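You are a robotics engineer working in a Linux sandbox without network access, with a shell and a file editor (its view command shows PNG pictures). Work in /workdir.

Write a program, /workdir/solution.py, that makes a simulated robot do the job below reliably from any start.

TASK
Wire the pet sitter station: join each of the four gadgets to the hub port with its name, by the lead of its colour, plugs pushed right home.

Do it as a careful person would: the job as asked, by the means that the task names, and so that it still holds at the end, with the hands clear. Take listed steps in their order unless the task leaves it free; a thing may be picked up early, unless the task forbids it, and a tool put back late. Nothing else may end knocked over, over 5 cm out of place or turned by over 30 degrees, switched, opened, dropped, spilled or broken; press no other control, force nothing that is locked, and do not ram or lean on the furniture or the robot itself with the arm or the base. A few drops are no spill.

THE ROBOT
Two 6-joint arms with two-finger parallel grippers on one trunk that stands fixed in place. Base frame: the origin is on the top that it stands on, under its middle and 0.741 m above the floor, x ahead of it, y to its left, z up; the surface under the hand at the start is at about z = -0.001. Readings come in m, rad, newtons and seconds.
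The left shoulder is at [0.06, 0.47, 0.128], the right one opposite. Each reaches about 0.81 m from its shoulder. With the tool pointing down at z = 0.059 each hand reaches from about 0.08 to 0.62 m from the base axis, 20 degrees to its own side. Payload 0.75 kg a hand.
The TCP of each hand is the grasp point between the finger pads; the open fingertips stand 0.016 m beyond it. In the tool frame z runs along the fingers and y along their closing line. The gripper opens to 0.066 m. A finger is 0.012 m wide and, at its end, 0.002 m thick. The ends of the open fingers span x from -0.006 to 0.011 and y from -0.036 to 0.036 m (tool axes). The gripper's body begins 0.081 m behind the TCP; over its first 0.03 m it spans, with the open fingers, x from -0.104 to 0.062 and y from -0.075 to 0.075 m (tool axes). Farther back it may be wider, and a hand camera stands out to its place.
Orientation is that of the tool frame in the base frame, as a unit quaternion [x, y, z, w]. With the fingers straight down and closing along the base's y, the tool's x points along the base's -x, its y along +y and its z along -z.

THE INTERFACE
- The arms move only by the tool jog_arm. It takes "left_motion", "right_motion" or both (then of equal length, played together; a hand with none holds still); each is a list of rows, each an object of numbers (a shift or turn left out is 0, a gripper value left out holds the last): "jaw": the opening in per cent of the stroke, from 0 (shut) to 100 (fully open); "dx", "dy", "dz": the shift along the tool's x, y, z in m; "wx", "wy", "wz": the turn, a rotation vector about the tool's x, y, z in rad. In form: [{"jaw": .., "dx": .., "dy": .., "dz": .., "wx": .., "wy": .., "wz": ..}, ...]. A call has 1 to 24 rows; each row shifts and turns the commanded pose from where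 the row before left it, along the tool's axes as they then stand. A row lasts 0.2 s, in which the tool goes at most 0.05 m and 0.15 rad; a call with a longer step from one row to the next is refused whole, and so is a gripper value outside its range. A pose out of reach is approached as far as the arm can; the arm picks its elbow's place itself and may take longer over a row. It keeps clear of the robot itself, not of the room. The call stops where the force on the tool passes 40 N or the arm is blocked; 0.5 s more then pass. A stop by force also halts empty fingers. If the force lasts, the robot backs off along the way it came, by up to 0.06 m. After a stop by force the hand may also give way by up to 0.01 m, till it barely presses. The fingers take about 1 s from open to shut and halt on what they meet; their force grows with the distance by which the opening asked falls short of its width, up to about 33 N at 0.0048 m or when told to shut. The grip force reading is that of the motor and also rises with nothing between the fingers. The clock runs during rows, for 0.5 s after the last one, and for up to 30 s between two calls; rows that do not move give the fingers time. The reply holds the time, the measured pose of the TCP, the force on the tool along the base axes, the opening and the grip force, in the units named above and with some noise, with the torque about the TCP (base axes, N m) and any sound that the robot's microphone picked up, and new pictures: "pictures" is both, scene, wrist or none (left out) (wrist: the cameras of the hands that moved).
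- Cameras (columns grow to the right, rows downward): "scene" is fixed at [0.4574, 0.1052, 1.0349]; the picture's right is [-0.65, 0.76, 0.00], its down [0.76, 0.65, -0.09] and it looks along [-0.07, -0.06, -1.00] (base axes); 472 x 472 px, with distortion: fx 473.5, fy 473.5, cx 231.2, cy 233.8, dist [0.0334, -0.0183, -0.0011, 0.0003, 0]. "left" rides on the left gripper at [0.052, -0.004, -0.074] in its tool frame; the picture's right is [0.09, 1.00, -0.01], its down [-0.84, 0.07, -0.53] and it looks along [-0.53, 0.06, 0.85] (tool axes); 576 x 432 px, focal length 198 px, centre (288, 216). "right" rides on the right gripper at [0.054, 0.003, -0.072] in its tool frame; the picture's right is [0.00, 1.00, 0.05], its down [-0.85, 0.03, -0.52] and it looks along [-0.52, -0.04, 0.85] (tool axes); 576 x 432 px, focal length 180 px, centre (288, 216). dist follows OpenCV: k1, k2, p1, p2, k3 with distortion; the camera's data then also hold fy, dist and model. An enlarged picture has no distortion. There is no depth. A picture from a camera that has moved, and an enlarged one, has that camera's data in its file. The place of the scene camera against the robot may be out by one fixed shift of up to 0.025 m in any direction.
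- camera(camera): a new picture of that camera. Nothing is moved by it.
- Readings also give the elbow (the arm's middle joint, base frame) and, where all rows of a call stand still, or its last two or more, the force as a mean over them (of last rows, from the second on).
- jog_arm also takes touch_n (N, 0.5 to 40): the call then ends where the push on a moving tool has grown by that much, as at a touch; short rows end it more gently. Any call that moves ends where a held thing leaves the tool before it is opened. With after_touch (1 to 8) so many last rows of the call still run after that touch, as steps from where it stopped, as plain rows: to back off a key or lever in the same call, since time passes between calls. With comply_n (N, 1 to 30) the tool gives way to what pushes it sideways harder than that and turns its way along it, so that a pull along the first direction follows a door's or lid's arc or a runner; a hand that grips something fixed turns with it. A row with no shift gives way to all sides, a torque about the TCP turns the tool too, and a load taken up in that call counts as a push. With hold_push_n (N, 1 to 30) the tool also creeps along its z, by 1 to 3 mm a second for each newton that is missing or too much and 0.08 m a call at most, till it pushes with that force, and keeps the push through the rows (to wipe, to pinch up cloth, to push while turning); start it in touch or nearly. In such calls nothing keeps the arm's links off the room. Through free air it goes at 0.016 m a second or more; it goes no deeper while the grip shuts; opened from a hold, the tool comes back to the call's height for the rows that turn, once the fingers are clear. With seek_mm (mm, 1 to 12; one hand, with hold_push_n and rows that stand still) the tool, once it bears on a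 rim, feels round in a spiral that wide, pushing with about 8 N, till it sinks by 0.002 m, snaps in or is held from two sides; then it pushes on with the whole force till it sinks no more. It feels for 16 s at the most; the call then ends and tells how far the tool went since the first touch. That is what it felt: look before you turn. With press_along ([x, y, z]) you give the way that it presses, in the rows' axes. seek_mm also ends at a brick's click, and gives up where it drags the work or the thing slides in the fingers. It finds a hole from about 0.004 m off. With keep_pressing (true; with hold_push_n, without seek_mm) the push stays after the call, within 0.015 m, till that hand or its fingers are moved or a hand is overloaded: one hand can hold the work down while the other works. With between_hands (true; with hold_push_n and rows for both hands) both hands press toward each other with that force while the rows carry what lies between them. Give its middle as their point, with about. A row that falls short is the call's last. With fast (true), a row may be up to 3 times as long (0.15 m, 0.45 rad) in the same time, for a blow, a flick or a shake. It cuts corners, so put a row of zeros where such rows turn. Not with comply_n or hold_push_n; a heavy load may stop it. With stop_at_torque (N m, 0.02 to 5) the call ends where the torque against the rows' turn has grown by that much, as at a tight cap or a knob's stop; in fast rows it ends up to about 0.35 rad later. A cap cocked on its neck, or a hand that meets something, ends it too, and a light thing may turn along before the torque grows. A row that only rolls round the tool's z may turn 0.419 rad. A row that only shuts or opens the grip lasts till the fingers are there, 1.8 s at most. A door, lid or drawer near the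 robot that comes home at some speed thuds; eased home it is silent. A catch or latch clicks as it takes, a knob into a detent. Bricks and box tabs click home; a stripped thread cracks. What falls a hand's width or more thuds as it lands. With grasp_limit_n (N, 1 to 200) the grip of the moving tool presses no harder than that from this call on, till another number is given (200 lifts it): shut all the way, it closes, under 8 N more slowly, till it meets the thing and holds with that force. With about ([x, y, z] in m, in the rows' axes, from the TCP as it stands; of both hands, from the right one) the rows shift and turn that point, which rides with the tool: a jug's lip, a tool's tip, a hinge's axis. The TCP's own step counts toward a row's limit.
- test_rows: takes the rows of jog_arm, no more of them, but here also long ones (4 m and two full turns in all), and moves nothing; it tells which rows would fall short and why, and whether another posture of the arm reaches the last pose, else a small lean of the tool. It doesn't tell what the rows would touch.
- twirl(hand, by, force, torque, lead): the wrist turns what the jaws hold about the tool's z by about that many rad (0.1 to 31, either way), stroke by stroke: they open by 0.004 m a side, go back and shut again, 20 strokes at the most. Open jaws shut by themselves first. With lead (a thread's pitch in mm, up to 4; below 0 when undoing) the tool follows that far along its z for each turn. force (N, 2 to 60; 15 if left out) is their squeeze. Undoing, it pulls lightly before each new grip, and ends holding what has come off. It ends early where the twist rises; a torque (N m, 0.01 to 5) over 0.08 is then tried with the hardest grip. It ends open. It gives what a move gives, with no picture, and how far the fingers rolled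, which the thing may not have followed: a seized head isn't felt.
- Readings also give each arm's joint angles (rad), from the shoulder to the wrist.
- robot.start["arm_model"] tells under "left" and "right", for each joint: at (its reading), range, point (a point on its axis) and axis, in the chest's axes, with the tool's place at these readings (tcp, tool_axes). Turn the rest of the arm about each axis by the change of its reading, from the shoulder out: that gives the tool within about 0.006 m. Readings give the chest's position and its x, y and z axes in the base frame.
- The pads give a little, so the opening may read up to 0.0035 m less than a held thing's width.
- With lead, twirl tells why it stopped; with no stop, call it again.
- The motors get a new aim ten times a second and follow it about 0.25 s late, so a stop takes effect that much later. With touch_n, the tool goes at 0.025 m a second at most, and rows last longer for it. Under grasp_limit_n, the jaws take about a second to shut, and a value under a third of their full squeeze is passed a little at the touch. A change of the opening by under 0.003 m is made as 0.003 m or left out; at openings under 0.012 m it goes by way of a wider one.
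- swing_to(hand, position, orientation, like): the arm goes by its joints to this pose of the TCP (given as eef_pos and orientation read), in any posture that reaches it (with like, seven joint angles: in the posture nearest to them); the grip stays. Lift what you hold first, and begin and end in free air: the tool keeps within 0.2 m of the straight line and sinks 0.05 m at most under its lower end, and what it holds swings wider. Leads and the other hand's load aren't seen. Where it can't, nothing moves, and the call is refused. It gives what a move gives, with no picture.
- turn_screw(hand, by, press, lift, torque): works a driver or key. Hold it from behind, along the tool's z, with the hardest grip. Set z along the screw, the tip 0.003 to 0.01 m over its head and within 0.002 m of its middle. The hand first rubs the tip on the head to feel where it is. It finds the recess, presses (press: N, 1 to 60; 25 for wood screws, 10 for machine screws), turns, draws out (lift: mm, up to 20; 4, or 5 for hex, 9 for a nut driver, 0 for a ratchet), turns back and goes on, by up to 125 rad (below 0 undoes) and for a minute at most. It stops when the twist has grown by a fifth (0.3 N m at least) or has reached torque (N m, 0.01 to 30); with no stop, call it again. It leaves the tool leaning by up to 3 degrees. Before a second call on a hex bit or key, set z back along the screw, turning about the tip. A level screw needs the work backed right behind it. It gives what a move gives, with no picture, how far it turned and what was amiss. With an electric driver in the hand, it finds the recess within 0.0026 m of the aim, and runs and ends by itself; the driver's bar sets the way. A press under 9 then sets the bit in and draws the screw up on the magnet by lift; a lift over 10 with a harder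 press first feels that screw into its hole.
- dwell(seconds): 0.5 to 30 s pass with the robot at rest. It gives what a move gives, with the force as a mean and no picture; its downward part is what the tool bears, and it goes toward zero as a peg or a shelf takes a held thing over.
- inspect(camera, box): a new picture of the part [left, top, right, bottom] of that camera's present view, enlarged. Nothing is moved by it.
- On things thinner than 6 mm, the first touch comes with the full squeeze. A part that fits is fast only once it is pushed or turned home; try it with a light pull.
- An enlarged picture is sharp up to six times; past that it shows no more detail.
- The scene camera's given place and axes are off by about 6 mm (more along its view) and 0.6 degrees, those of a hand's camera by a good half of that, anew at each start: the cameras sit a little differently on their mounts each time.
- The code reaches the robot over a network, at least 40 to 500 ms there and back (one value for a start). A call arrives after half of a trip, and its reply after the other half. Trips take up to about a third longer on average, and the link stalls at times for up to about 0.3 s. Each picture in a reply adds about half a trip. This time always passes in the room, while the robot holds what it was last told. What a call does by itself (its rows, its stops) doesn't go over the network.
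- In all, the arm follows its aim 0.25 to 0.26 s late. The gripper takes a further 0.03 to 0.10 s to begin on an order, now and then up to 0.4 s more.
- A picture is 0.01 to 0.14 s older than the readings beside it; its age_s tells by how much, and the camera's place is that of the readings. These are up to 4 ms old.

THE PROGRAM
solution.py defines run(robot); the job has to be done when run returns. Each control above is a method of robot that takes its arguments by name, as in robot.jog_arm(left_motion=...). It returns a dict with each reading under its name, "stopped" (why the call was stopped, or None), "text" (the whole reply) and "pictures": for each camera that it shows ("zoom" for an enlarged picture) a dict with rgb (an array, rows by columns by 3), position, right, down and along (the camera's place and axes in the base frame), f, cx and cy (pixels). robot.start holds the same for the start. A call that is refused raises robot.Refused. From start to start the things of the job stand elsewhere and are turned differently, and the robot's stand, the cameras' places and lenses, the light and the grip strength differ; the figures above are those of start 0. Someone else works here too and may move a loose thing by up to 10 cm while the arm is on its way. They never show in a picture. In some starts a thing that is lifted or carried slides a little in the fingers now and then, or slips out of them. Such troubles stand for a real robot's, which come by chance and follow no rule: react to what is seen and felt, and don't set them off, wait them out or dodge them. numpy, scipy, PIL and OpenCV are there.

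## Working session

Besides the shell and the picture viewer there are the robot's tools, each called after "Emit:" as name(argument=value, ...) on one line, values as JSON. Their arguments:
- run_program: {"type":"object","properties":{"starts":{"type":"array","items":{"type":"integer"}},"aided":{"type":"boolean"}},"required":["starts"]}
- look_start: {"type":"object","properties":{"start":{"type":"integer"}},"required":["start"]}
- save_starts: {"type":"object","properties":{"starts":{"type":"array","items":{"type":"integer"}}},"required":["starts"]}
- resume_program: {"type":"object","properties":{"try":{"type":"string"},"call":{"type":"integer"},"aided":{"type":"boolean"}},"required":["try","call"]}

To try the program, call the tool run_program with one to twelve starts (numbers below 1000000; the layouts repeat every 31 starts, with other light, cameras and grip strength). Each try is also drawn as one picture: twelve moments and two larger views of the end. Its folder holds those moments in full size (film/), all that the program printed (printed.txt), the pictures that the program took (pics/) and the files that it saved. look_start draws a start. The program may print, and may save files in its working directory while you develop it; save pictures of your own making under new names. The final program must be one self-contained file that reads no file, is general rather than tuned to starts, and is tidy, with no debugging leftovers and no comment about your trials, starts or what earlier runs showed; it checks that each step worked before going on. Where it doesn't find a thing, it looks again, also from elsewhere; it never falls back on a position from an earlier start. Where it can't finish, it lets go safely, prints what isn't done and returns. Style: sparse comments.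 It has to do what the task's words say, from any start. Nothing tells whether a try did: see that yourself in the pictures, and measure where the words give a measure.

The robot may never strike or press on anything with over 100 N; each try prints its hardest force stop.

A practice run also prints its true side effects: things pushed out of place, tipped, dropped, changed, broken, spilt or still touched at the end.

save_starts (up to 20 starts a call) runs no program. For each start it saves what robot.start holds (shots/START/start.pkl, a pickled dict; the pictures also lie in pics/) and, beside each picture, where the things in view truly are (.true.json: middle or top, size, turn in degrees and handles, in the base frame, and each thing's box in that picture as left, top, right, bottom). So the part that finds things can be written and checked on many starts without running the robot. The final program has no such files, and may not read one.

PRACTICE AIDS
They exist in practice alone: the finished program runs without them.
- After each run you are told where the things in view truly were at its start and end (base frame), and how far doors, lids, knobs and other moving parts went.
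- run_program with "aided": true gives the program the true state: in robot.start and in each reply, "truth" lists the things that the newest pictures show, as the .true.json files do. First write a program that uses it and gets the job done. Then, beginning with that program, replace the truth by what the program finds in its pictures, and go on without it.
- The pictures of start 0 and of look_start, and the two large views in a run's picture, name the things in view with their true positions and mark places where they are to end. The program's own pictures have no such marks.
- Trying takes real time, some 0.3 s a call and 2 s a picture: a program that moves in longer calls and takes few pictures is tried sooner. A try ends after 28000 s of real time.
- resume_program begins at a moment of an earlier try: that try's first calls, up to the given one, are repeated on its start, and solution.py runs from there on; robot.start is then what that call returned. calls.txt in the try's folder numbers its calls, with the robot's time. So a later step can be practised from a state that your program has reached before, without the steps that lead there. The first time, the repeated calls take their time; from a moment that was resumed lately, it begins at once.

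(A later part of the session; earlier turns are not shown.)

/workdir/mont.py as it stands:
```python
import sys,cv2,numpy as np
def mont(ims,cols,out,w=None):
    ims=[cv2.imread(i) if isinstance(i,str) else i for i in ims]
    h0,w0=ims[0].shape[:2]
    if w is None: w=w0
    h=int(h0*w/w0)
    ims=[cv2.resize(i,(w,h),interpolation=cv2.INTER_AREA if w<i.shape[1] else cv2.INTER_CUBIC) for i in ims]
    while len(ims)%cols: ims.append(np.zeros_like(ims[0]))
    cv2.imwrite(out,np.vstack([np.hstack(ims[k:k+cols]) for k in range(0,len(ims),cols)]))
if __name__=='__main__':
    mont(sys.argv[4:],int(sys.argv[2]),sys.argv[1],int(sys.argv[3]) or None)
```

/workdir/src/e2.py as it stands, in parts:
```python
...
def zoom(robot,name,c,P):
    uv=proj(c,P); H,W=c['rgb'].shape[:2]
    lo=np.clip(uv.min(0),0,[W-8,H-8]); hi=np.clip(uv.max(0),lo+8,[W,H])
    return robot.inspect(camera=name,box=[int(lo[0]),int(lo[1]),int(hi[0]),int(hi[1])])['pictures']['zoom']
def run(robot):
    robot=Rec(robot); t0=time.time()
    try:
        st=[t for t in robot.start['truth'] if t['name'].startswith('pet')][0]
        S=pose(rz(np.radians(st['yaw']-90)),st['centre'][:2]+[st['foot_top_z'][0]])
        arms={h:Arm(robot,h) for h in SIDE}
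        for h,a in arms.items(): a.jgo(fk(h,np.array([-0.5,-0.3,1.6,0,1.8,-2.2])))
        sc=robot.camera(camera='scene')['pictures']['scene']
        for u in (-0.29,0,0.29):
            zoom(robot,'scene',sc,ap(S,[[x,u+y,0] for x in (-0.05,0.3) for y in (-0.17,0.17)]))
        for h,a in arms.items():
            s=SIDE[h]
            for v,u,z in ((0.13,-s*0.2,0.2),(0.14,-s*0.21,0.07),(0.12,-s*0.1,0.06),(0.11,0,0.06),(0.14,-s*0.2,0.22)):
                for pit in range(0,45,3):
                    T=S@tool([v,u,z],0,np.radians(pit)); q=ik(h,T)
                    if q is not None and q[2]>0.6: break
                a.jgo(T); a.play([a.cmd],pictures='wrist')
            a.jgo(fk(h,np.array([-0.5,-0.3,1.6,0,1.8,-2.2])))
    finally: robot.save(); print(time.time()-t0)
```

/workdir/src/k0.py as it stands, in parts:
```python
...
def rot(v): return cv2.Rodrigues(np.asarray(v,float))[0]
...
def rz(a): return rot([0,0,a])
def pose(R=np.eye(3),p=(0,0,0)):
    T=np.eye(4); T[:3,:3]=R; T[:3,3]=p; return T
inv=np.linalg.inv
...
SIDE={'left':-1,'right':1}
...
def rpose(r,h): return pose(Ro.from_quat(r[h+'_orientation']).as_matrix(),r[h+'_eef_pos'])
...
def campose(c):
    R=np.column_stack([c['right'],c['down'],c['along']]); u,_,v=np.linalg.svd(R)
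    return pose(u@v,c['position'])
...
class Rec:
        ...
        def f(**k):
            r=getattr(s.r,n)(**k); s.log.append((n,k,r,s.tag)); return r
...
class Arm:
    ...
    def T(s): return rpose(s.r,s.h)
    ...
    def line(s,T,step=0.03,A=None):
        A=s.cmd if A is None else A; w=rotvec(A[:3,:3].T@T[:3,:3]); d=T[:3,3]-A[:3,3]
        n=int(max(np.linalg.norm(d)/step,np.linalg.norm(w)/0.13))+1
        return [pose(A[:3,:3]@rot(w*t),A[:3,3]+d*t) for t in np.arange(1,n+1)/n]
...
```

View /workdir/v/m.png

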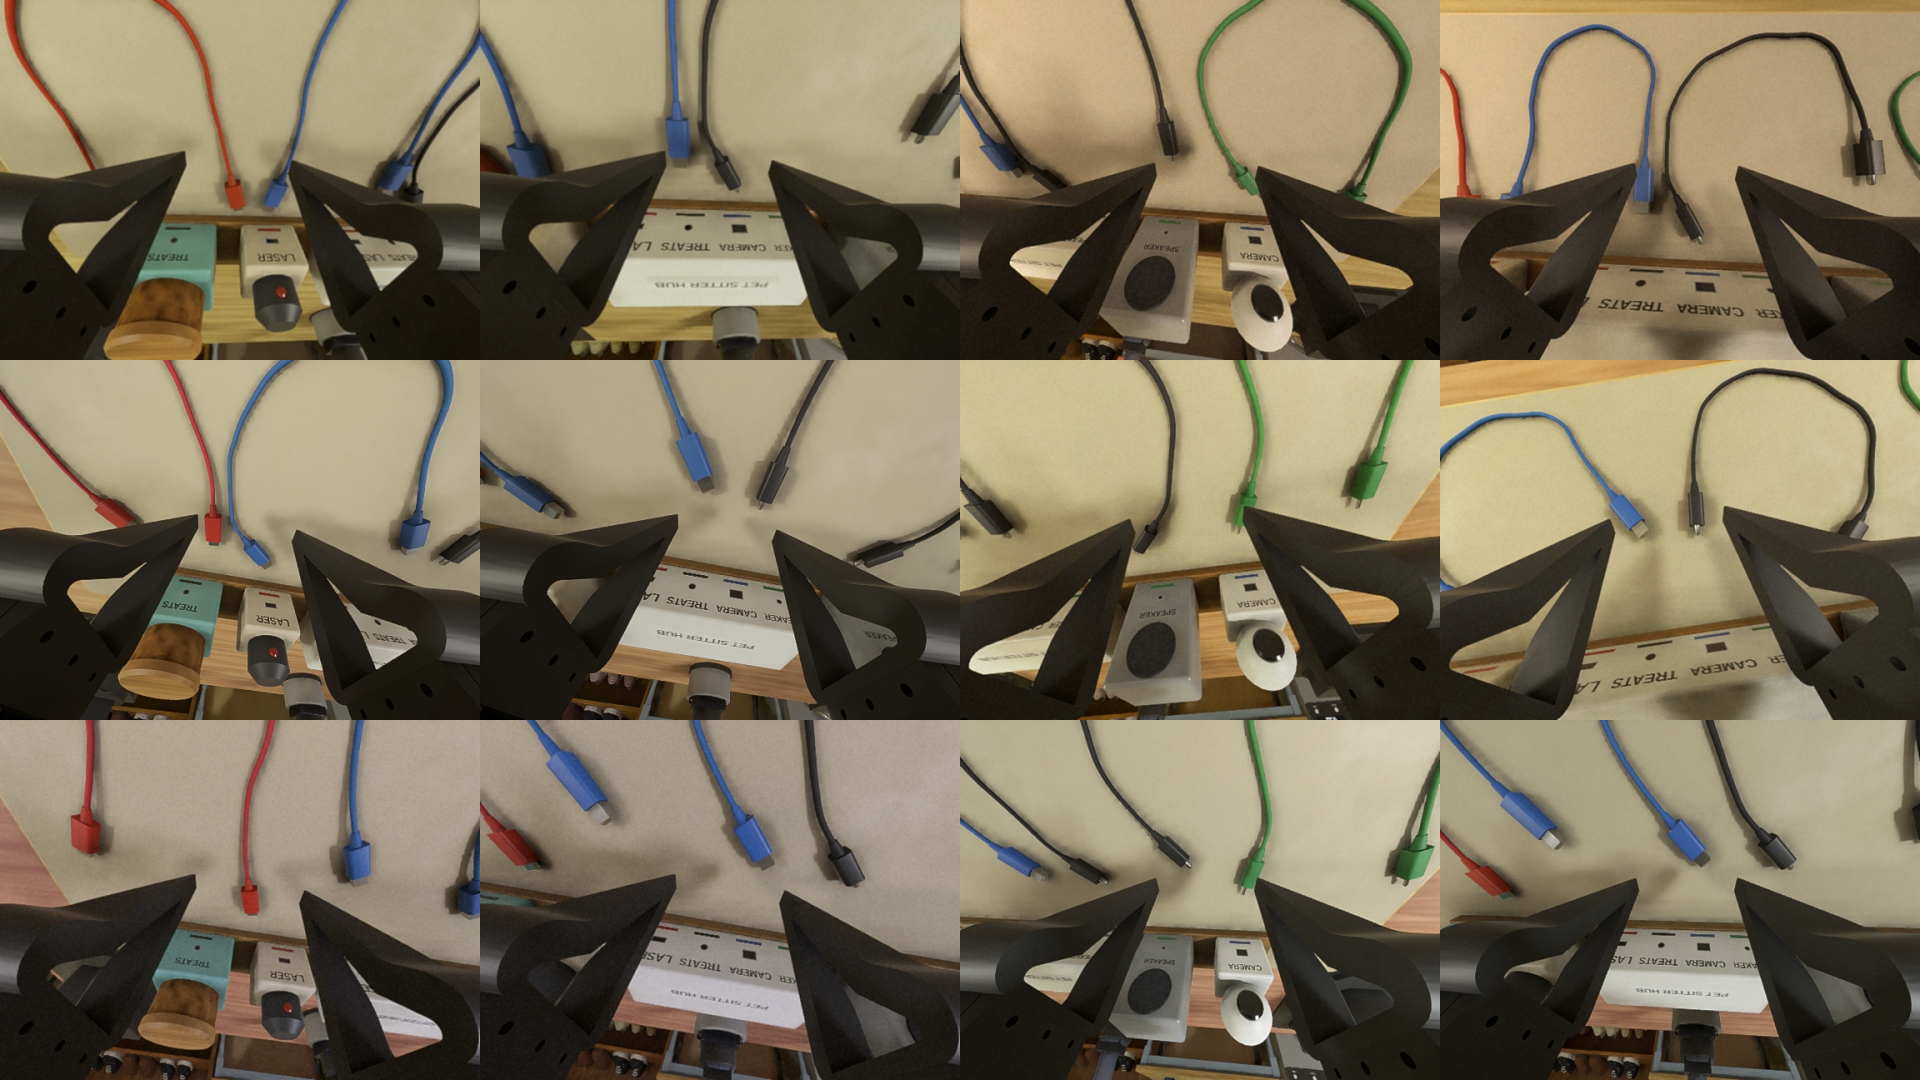

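```bash
cd /workdir && cat > util.py <<'EOF'
exec(open('/workdir/src/k0.py').read())
import json,glob
from mont import mont
def ap(T,P): return np.asarray(P)@T[:3,:3].T+T[:3,3]
def pr(c,T,P):
    d=ap(inv(T),P); return d[...,:2]/d[...,2:]*c['f']+[c['cx'],c['cy']]
def rect(c,T,o,a,b,ra,rb,res,off=-0.5):
    A,B=np.meshgrid(np.arange(ra[0],ra[1],res),np.arange(rb[0],rb[1],res))
    uv=(pr(c,T,(np.array(o)+A[...,None]*a+B[...,None]*b)/1000)+off).astype('f4')
    return cv2.remap(c['rgb'],uv[...,0],uv[...,1],cv2.INTER_CUBIC)
def grid(o,ra,rb,res,st):
    o=np.ascontiguousarray(o); g=o.copy()
    for x in np.arange(np.ceil(ra[0]/st)*st,ra[1],st): X=int(round((x-ra[0])/res)); cv2.line(g,(X,0),(X,5000),(0,255,255),1)
    for x in np.arange(np.ceil(rb[0]/st)*st,rb[1],st): X=int(round((x-rb[0])/res)); cv2.line(g,(0,X),(5000,X),(0,255,255),1)
    o=cv2.addWeighted(o,0.7,g,0.3,0)
    for x in np.arange(np.ceil(ra[0]/st)*st,ra[1],st): X=int(round((x-ra[0])/res)); cv2.putText(o,'%d'%x,(X,12),0,0.4,(255,0,255))
    for x in np.arange(np.ceil(rb[0]/st)*st,rb[1],st): X=int(round((x-rb[0])/res)); cv2.putText(o,'%d'%x,(0,X),0,0.4,(255,0,255))
    return o
def save(n,im): cv2.imwrite('/workdir/v/'+n+'.png',im[...,::-1] if im.ndim==3 else im)
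def load(d): return pickle.load(open(f'/workdir/runs/{d}/log.pkl','rb'))
def loadpic(f):
    c={k:np.array(v) if isinstance(v,list) else v for k,v in json.load(open(f[:-4]+'.json')).items()}; c['rgb']=np.ascontiguousarray(cv2.imread(f)[...,::-1]); return c
def truth(i):
    t=json.load(open(f'/workdir/shots/{i}/pics/000_scene.true.json'))['things']
    st=[x for x in t if x['name'].startswith('pet')][0]
    return pose(rz(np.radians(st['yaw']-90)),st['centre'][:2]+[st['foot_top_z'][0]]), st['size'][0], t
def pics(L,names): return [(p,r) for n,k,r,t in L[1:] for c,p in r['pictures'].items() if c in names]
EOF
python3 -c "
from util import *
out=[]
for i in (0,10):
    L=load(f'006_start{i}'); S,l,t=truth(i)
    o=0
    for c,r in pics(L,['zoom']):
        im=rect(c,inv(S)@campose(c),[0,0,0],[0,1,0],[1,0,0],(-460,460),(-100,330),0.5)
        o=np.maximum(o,im)
    out.append(grid(o,(-460,460),(-100,330),0.5,50))
save('m',np.vstack(out))
"
```

```text
(no output)
```

View /workdir/v/m.png

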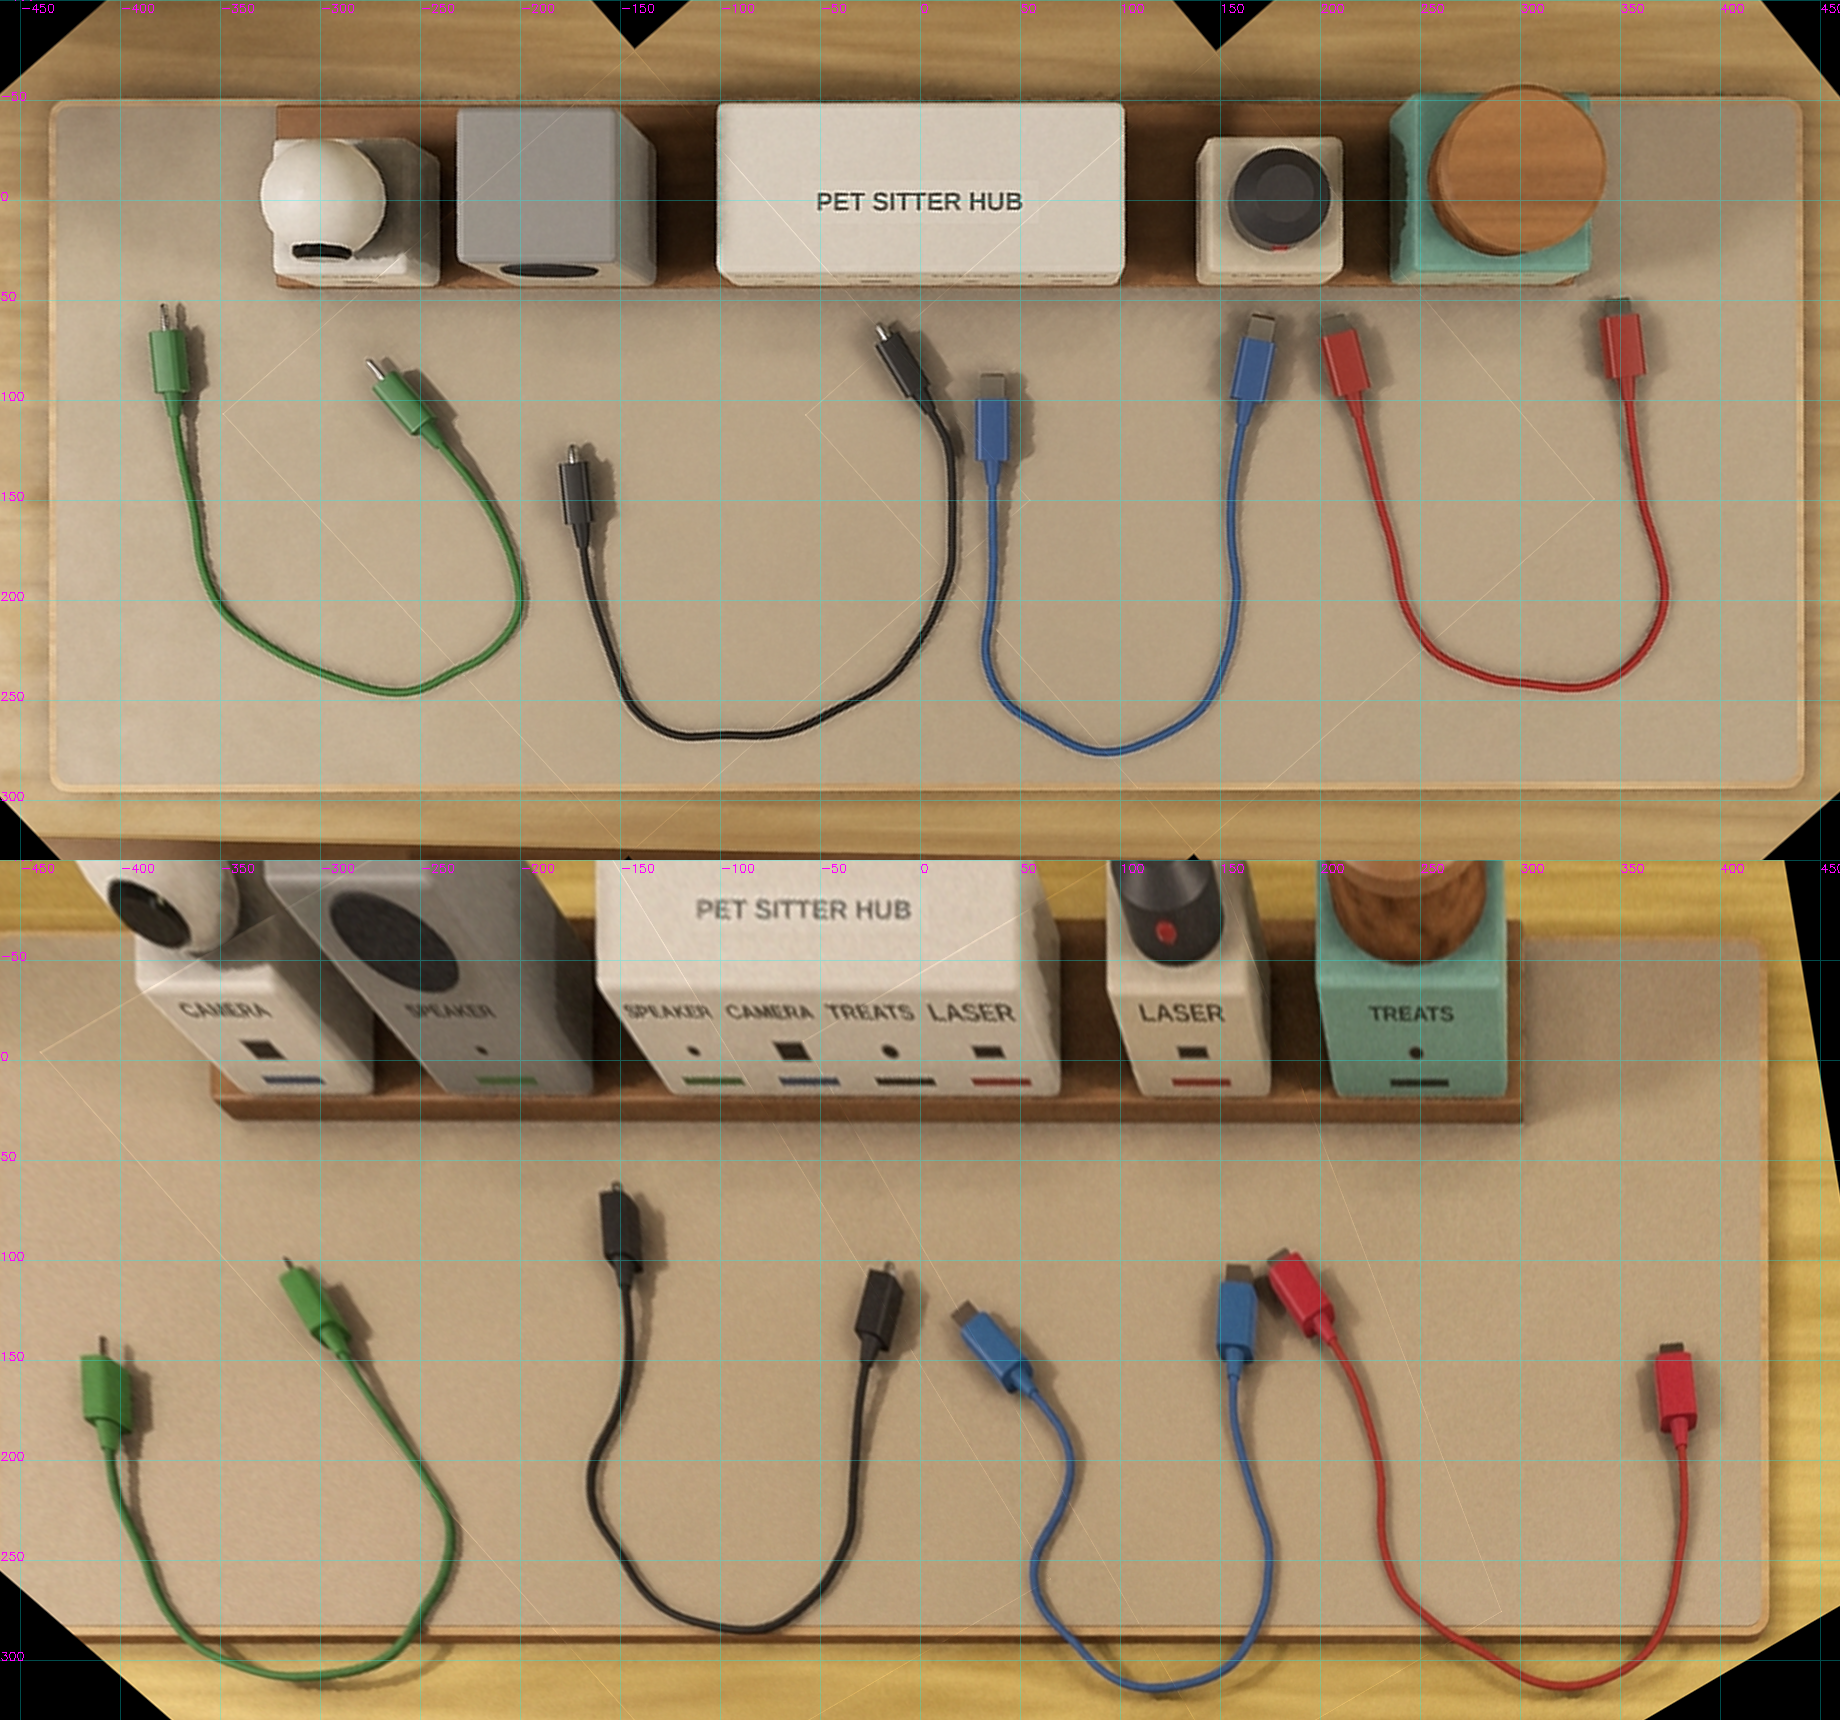

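```bash
cd /workdir && cat > a1.py <<'EOF'
from util import *
from scipy.optimize import least_squares
from scipy import ndimage as ni
def upd(T,x): return pose(rot(x[3:])@T[:3,:3],T[:3,3]+x[:3])
def back(T,P,T0):
    d=(np.asarray(P)-T0[:3,3])@T0[:3,:3]@T[:3,:3].T
    return T[:3,3]-d*(T[2,3]/d[...,2:])
obs={0:[(295,-400,0,290),(293,400,0,290),(-50.5,-400,0,-50),(-52,400,0,-50),(0,-435.5,1,-430),(250,-436,1,-430),(0,441.5,1,430),(250,442,1,430)],
     10:[(288,-400,0,290),(287.5,400,0,290),(-64,-430,0,-50),(-61,400,0,-50),(0,423,1,430),(250,424,1,430),(31,301,1,311.5),(30,-343,1,-311.5)]}
res={}
for i in (0,10):
    L=load(f'006_start{i}'); S,l,t=truth(i); c=pics(L,['zoom'])[0][0]; T0=inv(S)@campose(c)
    o=np.array(obs[i])
    def f(x):
        B=back(upd(T0,x),np.c_[o[:,:2]/1000,np.zeros(len(o))],T0)*1000
        return np.r_[(B[np.arange(len(o)),o[:,2].astype(int)]-o[:,3])/0.5,x[:3]/0.02,x[3:]/0.008]
    r=least_squares(f,np.zeros(6)); print(r.x,r.fun); res[i]=upd(T0,r.x)
pickle.dump(res,open('camfit.pkl','wb'))
s=623/616
T=res[10].copy(); T[:3,3]/=s
Z=[loadpic(f'runs/003_start10/pics/00{k}_zoom.png') for k in (1,2,3)]
out=[]
for c,r in zip(Z,((-320,-110),(-105,105),(110,320))):
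    out.append(grid(rect(c,T,[39,0,0],[0,1,0],[0,0,-1],r,(-70,5),1/6),r,(-70,5),1/6,10))
save('m',np.vstack(out))
EOF
python3 a1.py
```

```text
[ 0.003  -0.0063 -0.0198  0.002   0.0046 -0.002 ] [-1.2147 -1.4808  1.5171  1.1746 -0.0818 -1.0029  0.9936  0.099   0.15   -0.3141 -0.988   0.2494  0.5759 -0.2559]
[-0.0071  0.0019 -0.0193  0.0074  0.0007 -0.0041] [ 0.2358 -0.2666 -0.2401  0.2797  0.3567  0.2471 -0.668   0.0618 -0.3548  0.0954 -0.9673  0.9228  0.0828 -0.5162]
```

View /workdir/v/m.png

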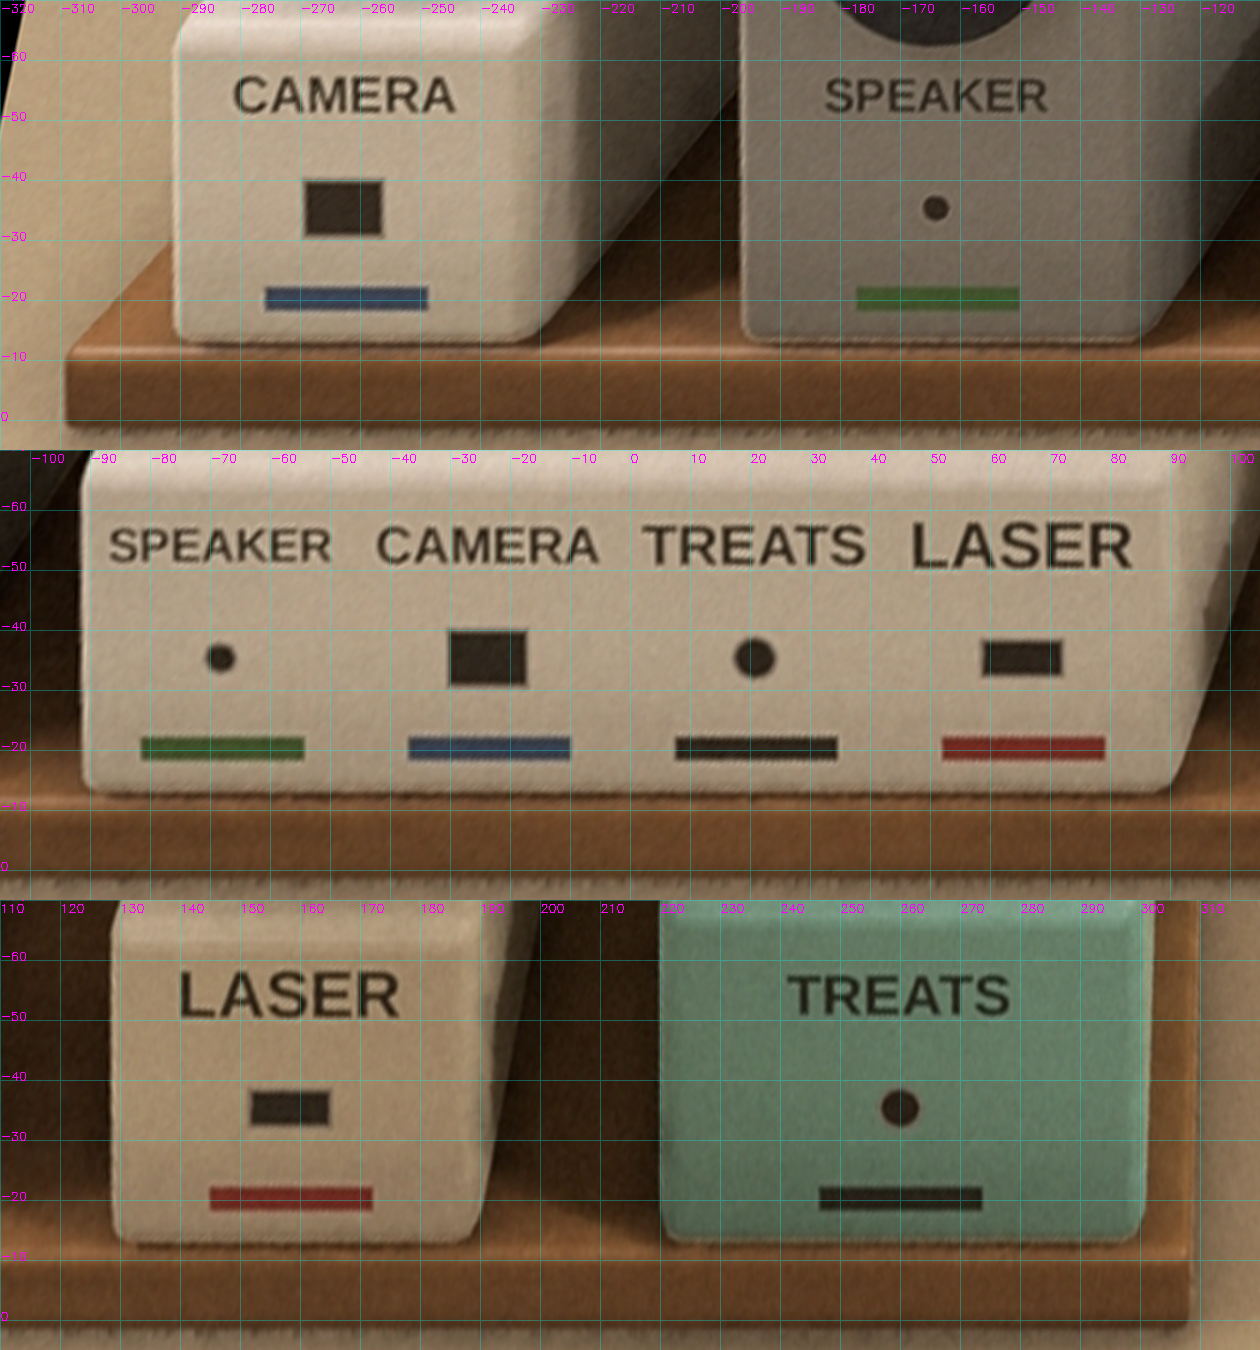

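```bash
cd /workdir && cat > src/v0.py <<'EOF'
def ap(T,P): return np.asarray(P)@T[:3,:3].T+T[:3,3]
class View:
    def __init__(s,pic):
        s.rgb=pic['rgb'].astype(np.float32); s.f=pic['f']; s.c=np.array([pic['cx'],pic['cy']])-0.5
        s.T=campose(pic); s.size=np.array(s.rgb.shape[1::-1]); s.free=np.ones(s.rgb.shape[:2],np.float32)
    def px(s,P): return P[...,:2]/np.maximum(P[...,2:],1e-3)*s.f+s.c
def sample(img,uv):
    uv=np.asarray(uv,np.float32); m=uv.reshape(-1,uv.shape[-2],2)
    return cv2.remap(img,m,None,cv2.INTER_LINEAR).reshape(uv.shape[:-1]+img.shape[2:])
def outline(view,T,part,gap):
    uv=view.px(ap(T,part)); k=cv2.convexHull(uv.astype(np.float32),returnPoints=False)[:,0]; k=np.r_[k,k[0]]
    d=np.diff(uv[k],axis=0); L=np.hypot(*d.T)+1e-9; cum=np.r_[0,np.cumsum(L)]
    at=np.linspace(0,cum[-1],int(np.clip(cum[-1]/gap,8,1500)),endpoint=False)
    i=np.searchsorted(cum,at,'right')-1; t=(at-cum[i])/L[i]
    z=np.maximum(ap(T,part[k])[:,2],1e-3); t=(t/z[i+1]/(t/z[i+1]+(1-t)/z[i]))[:,None]
    return part[k[i]]*(1-t)+part[k[i+1]]*t, d[i][:,::-1]*[1,-1]/L[i,None]
def paint(view,T,parts,grow=0):
    m=np.zeros(view.rgb.shape[:2],np.uint8)
    for p in parts:
        h=cv2.convexHull(np.clip(view.px(ap(T,p)),-2e4,2e4).round().astype(np.int32))
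        cv2.fillConvexPoly(m,h,1)
        if grow: cv2.polylines(m,[h],True,1,int(2*grow+1))
    return m
def edges(img,uv,n,reach):
    ts=np.arange(-np.ceil(reach)-2,np.ceil(reach)+2.1,1.0)
    p=sample(img,uv[:,None]+ts[:,None]*n[:,None]); g=p[:,:-2]-p[:,2:]
    if g.ndim==3: g=np.linalg.norm(g,axis=2)
    ts=ts[1:-1]; peak=(g[:,1:-1]>=g[:,:-2])&(g[:,1:-1]>=g[:,2:])
    k=np.argmax(peak*g[:,1:-1]/(1+(ts[1:-1]/reach)**2),1)+1; i=np.arange(len(k))
    a,b,c=g[i,k-1],g[i,k],g[i,k+1]
    return ts[k]+np.clip(0.5*(a-c)/np.minimum(a-2*b+c,-1e-9),-1,1), np.maximum(b,0)*peak[i,k-1]
def darkness(view): return -np.log(cv2.GaussianBlur(view.rgb.mean(2),(0,0),0.7)+25)
def draw(im,view,T,parts,col=(0,255,255),k=1):
    for p in parts:
        h=cv2.convexHull(np.clip(((view.px(ap(T,p))+0.5)*k-0.5)*8,-1e6,1e6).round().astype(np.int32)); cv2.polylines(im,[h],True,col,1,cv2.LINE_AA,3)
    return im
EOF
cat > a2.py <<'EOF'
from util import *
exec(open('src/v0.py').read())
P='runs/004_start10/pics/'
ims=[]
for n in ('026_left','025_left'):
    c=loadpic(P+n+'.png'); im=(255*(c['rgb']/255)**0.55).astype('u1')[140:]
    ims.append(grid(cv2.resize(im,None,fx=2,fy=2,interpolation=cv2.INTER_CUBIC),(0,576),(140,432),0.5,20))
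save('m',np.vstack(ims)); print(c['f'])
EOF
python3 a2.py
```

```text
206.6
```

View /workdir/v/m.png

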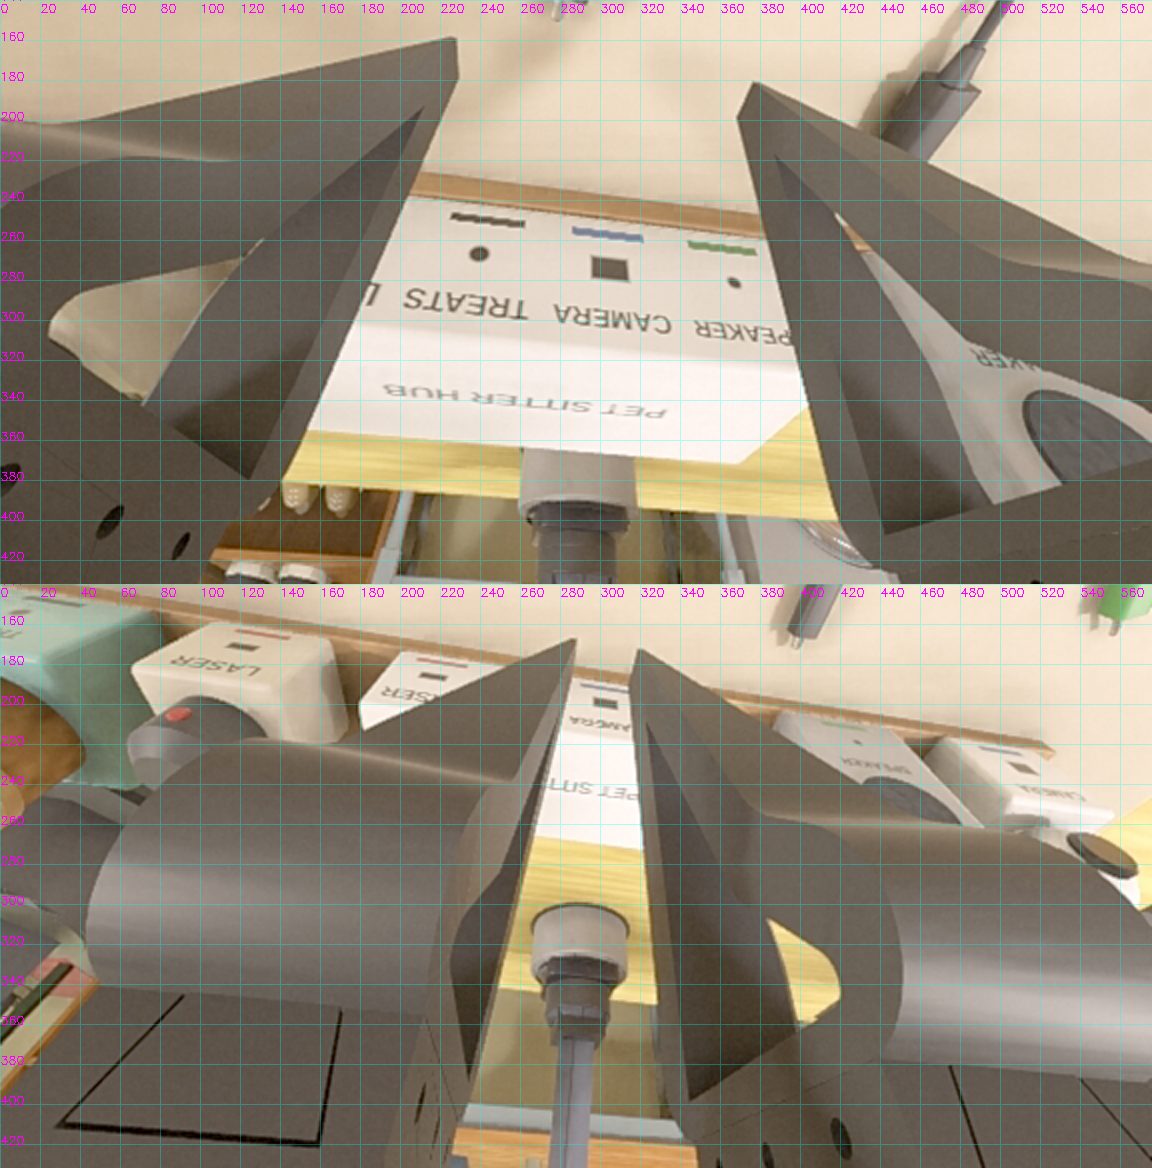

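```bash
cd /workdir && cat > a2.py <<'EOF'
from util import *
from scipy.optimize import least_squares
exec(open('src/v0.py').read())
P='runs/004_start10/pics/'
starts=[pickle.load(open(f'shots/{i}/start.pkl','rb')) for i in range(31)]
X={(i,h):inv(rpose(starts[i],h))@campose(starts[i]['pictures'][h]) for i in range(31) for h in SIDE}
data=[((i,h),View(starts[i]['pictures'][h]),0.0659) for i in range(31) for h in SIDE]
data+=[((10,'left'),View(loadpic(P+n+'.png')),w) for n,w in (('026_left',0.0659),('025_left',0.0132),('027_left',0.0145),('028_zoom',0.0145))]
def finger(g,w,s):
    xa,xb,za,y0,xc,yc,xd,yd=g
    V=np.array([[xa,y0,za],[xb,y0,za],[xa,y0+1.5,za],[xb,y0+1.5,za],[xc,yc,-50],[xd,yd,-38],[xd,yc,-38]])/1000
    V[:,1]+=w/2; V[:,1]*=s; return V
g=np.array([8,-3,16,0,-28,1,21,21.]); keys=list(X); off=np.zeros((len(keys),3))
for k,v,w in data:
    v.d=darkness(v)
for j,(k,v,w) in enumerate(data[:62]):
    O=[outline(v,inv(X[k]),finger(g,w,s),3) for s in (1,-1)]; Pp=np.vstack([o[0] for o in O]); n=np.vstack([o[1] for o in O]); m=Pp[:,2]>-0.015; Pp=Pp[m]; n=n[m]
    G=np.stack(np.meshgrid(*[np.arange(-8,8.1,1)]*3),-1).reshape(-1,3)
    uv=v.px(ap(inv(X[k]),Pp[None]-G[:,None]/1000))
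    sc=np.minimum(sample(v.d,uv-2*n)-sample(v.d,uv+2*n),0.6).mean(1); off[j]=G[sc.argmax()]
for reach in (8,5,3,2,2):
    obs=[]
    for k,v,w in data:
        j=keys.index(k); T=inv(pose(p=off[j]/1000)@X[k])
        for s in (1,-1):
            V=finger(g,w,s)
            for a,b,nn,hi in ((0,1,10,0.9),(1,4,25,0.85),(2,5,20,0.6)):
                t=np.linspace(0.1,hi,nn)[:,None]; uv=v.px(ap(T,V[a]*(1-t)+V[b]*t)); d=uv[-1]-uv[0]; n=np.array([d[1],-d[0]])/np.hypot(*d)
                if n@(uv[0]-v.px(ap(T,V.mean(0))))<0: n=-n
                e,st=edges(v.d,uv,np.tile(n,(nn,1)),reach*v.f/190); m=(st>0.1)&(uv>3).all(1)&(uv<v.size-3).all(1)
                if m.any(): obs.append((j,v,w,s,a,b,t[m],n,(uv+e[:,None]*n)[m]@n,inv(X[k])))
    def f(x):
        o=x[8:].reshape(-1,3); F={}
        R=[]
        for j,v,w,s,a,b,t,n,tg,Xi in obs:
            if (w,s) not in F: F[w,s]=finger(x[:8],w,s)
            V=F[w,s]; R.append((v.px(ap(Xi,V[a]*(1-t)+V[b]*t-o[j]/1000))@n-tg)/0.3*190/v.f)
        return np.concatenate(R+[o.ravel()/3])
    from scipy.sparse import lil_matrix
    x0=np.r_[g,off.ravel()]; sp=lil_matrix((len(f(x0)),len(x0))); i=0
    for o in obs: n=len(o[6]); sp[i:i+n,:8]=1; sp[i:i+n,8+3*o[0]:11+3*o[0]]=1; i+=n
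    for j in range(off.size): sp[i+j,8+j]=1
    r=least_squares(f,x0,loss='soft_l1',jac_sparsity=sp,max_nfev=25); g=r.x[:8]; off=r.x[8:].reshape(-1,3)
    print(g,np.median(abs(r.fun))*0.3,off.mean(0),off.std(0))
print(off[keys.index((10,'left'))], np.abs(off).max(0))
EOF
python3 a2.py
```

```text
[  7.5612  -0.9467  11.8411   0.2234 -27.2518   7.5507  16.7889  25.7708] 0.335066221349486 [-1.0497 -0.3323 -3.1586] [2.8312 2.0582 3.2138]
[  8.3406  -1.1912  15.6904   0.3395 -25.752    6.8928  18.5733  27.0918] 0.19672762815321285 [-0.0378 -0.408   0.0837] [2.9159 2.0625 3.6121]
[  8.3673  -1.1682  15.6318   0.3134 -25.4859   6.7834  18.6457  26.9   ] 0.17988324374099782 [-0.0441 -0.4113  0.0861] [2.9122 2.062  3.6155]
[  8.3732  -1.1701  15.6177   0.307  -25.421    6.7683  18.6491  26.8884] 0.176933632625634 [-0.0453 -0.4151  0.0857] [2.9091 2.0619 3.6125]
[  8.3731  -1.1724  15.6151   0.3069 -25.3853   6.7542  18.6535  26.8736] 0.17644660019968902 [-0.0459 -0.4161  0.0848] [2.9076 2.0615 3.6103]
[-1.193  -0.1509  1.5569] [8.1612 4.4231 8.5954]
```

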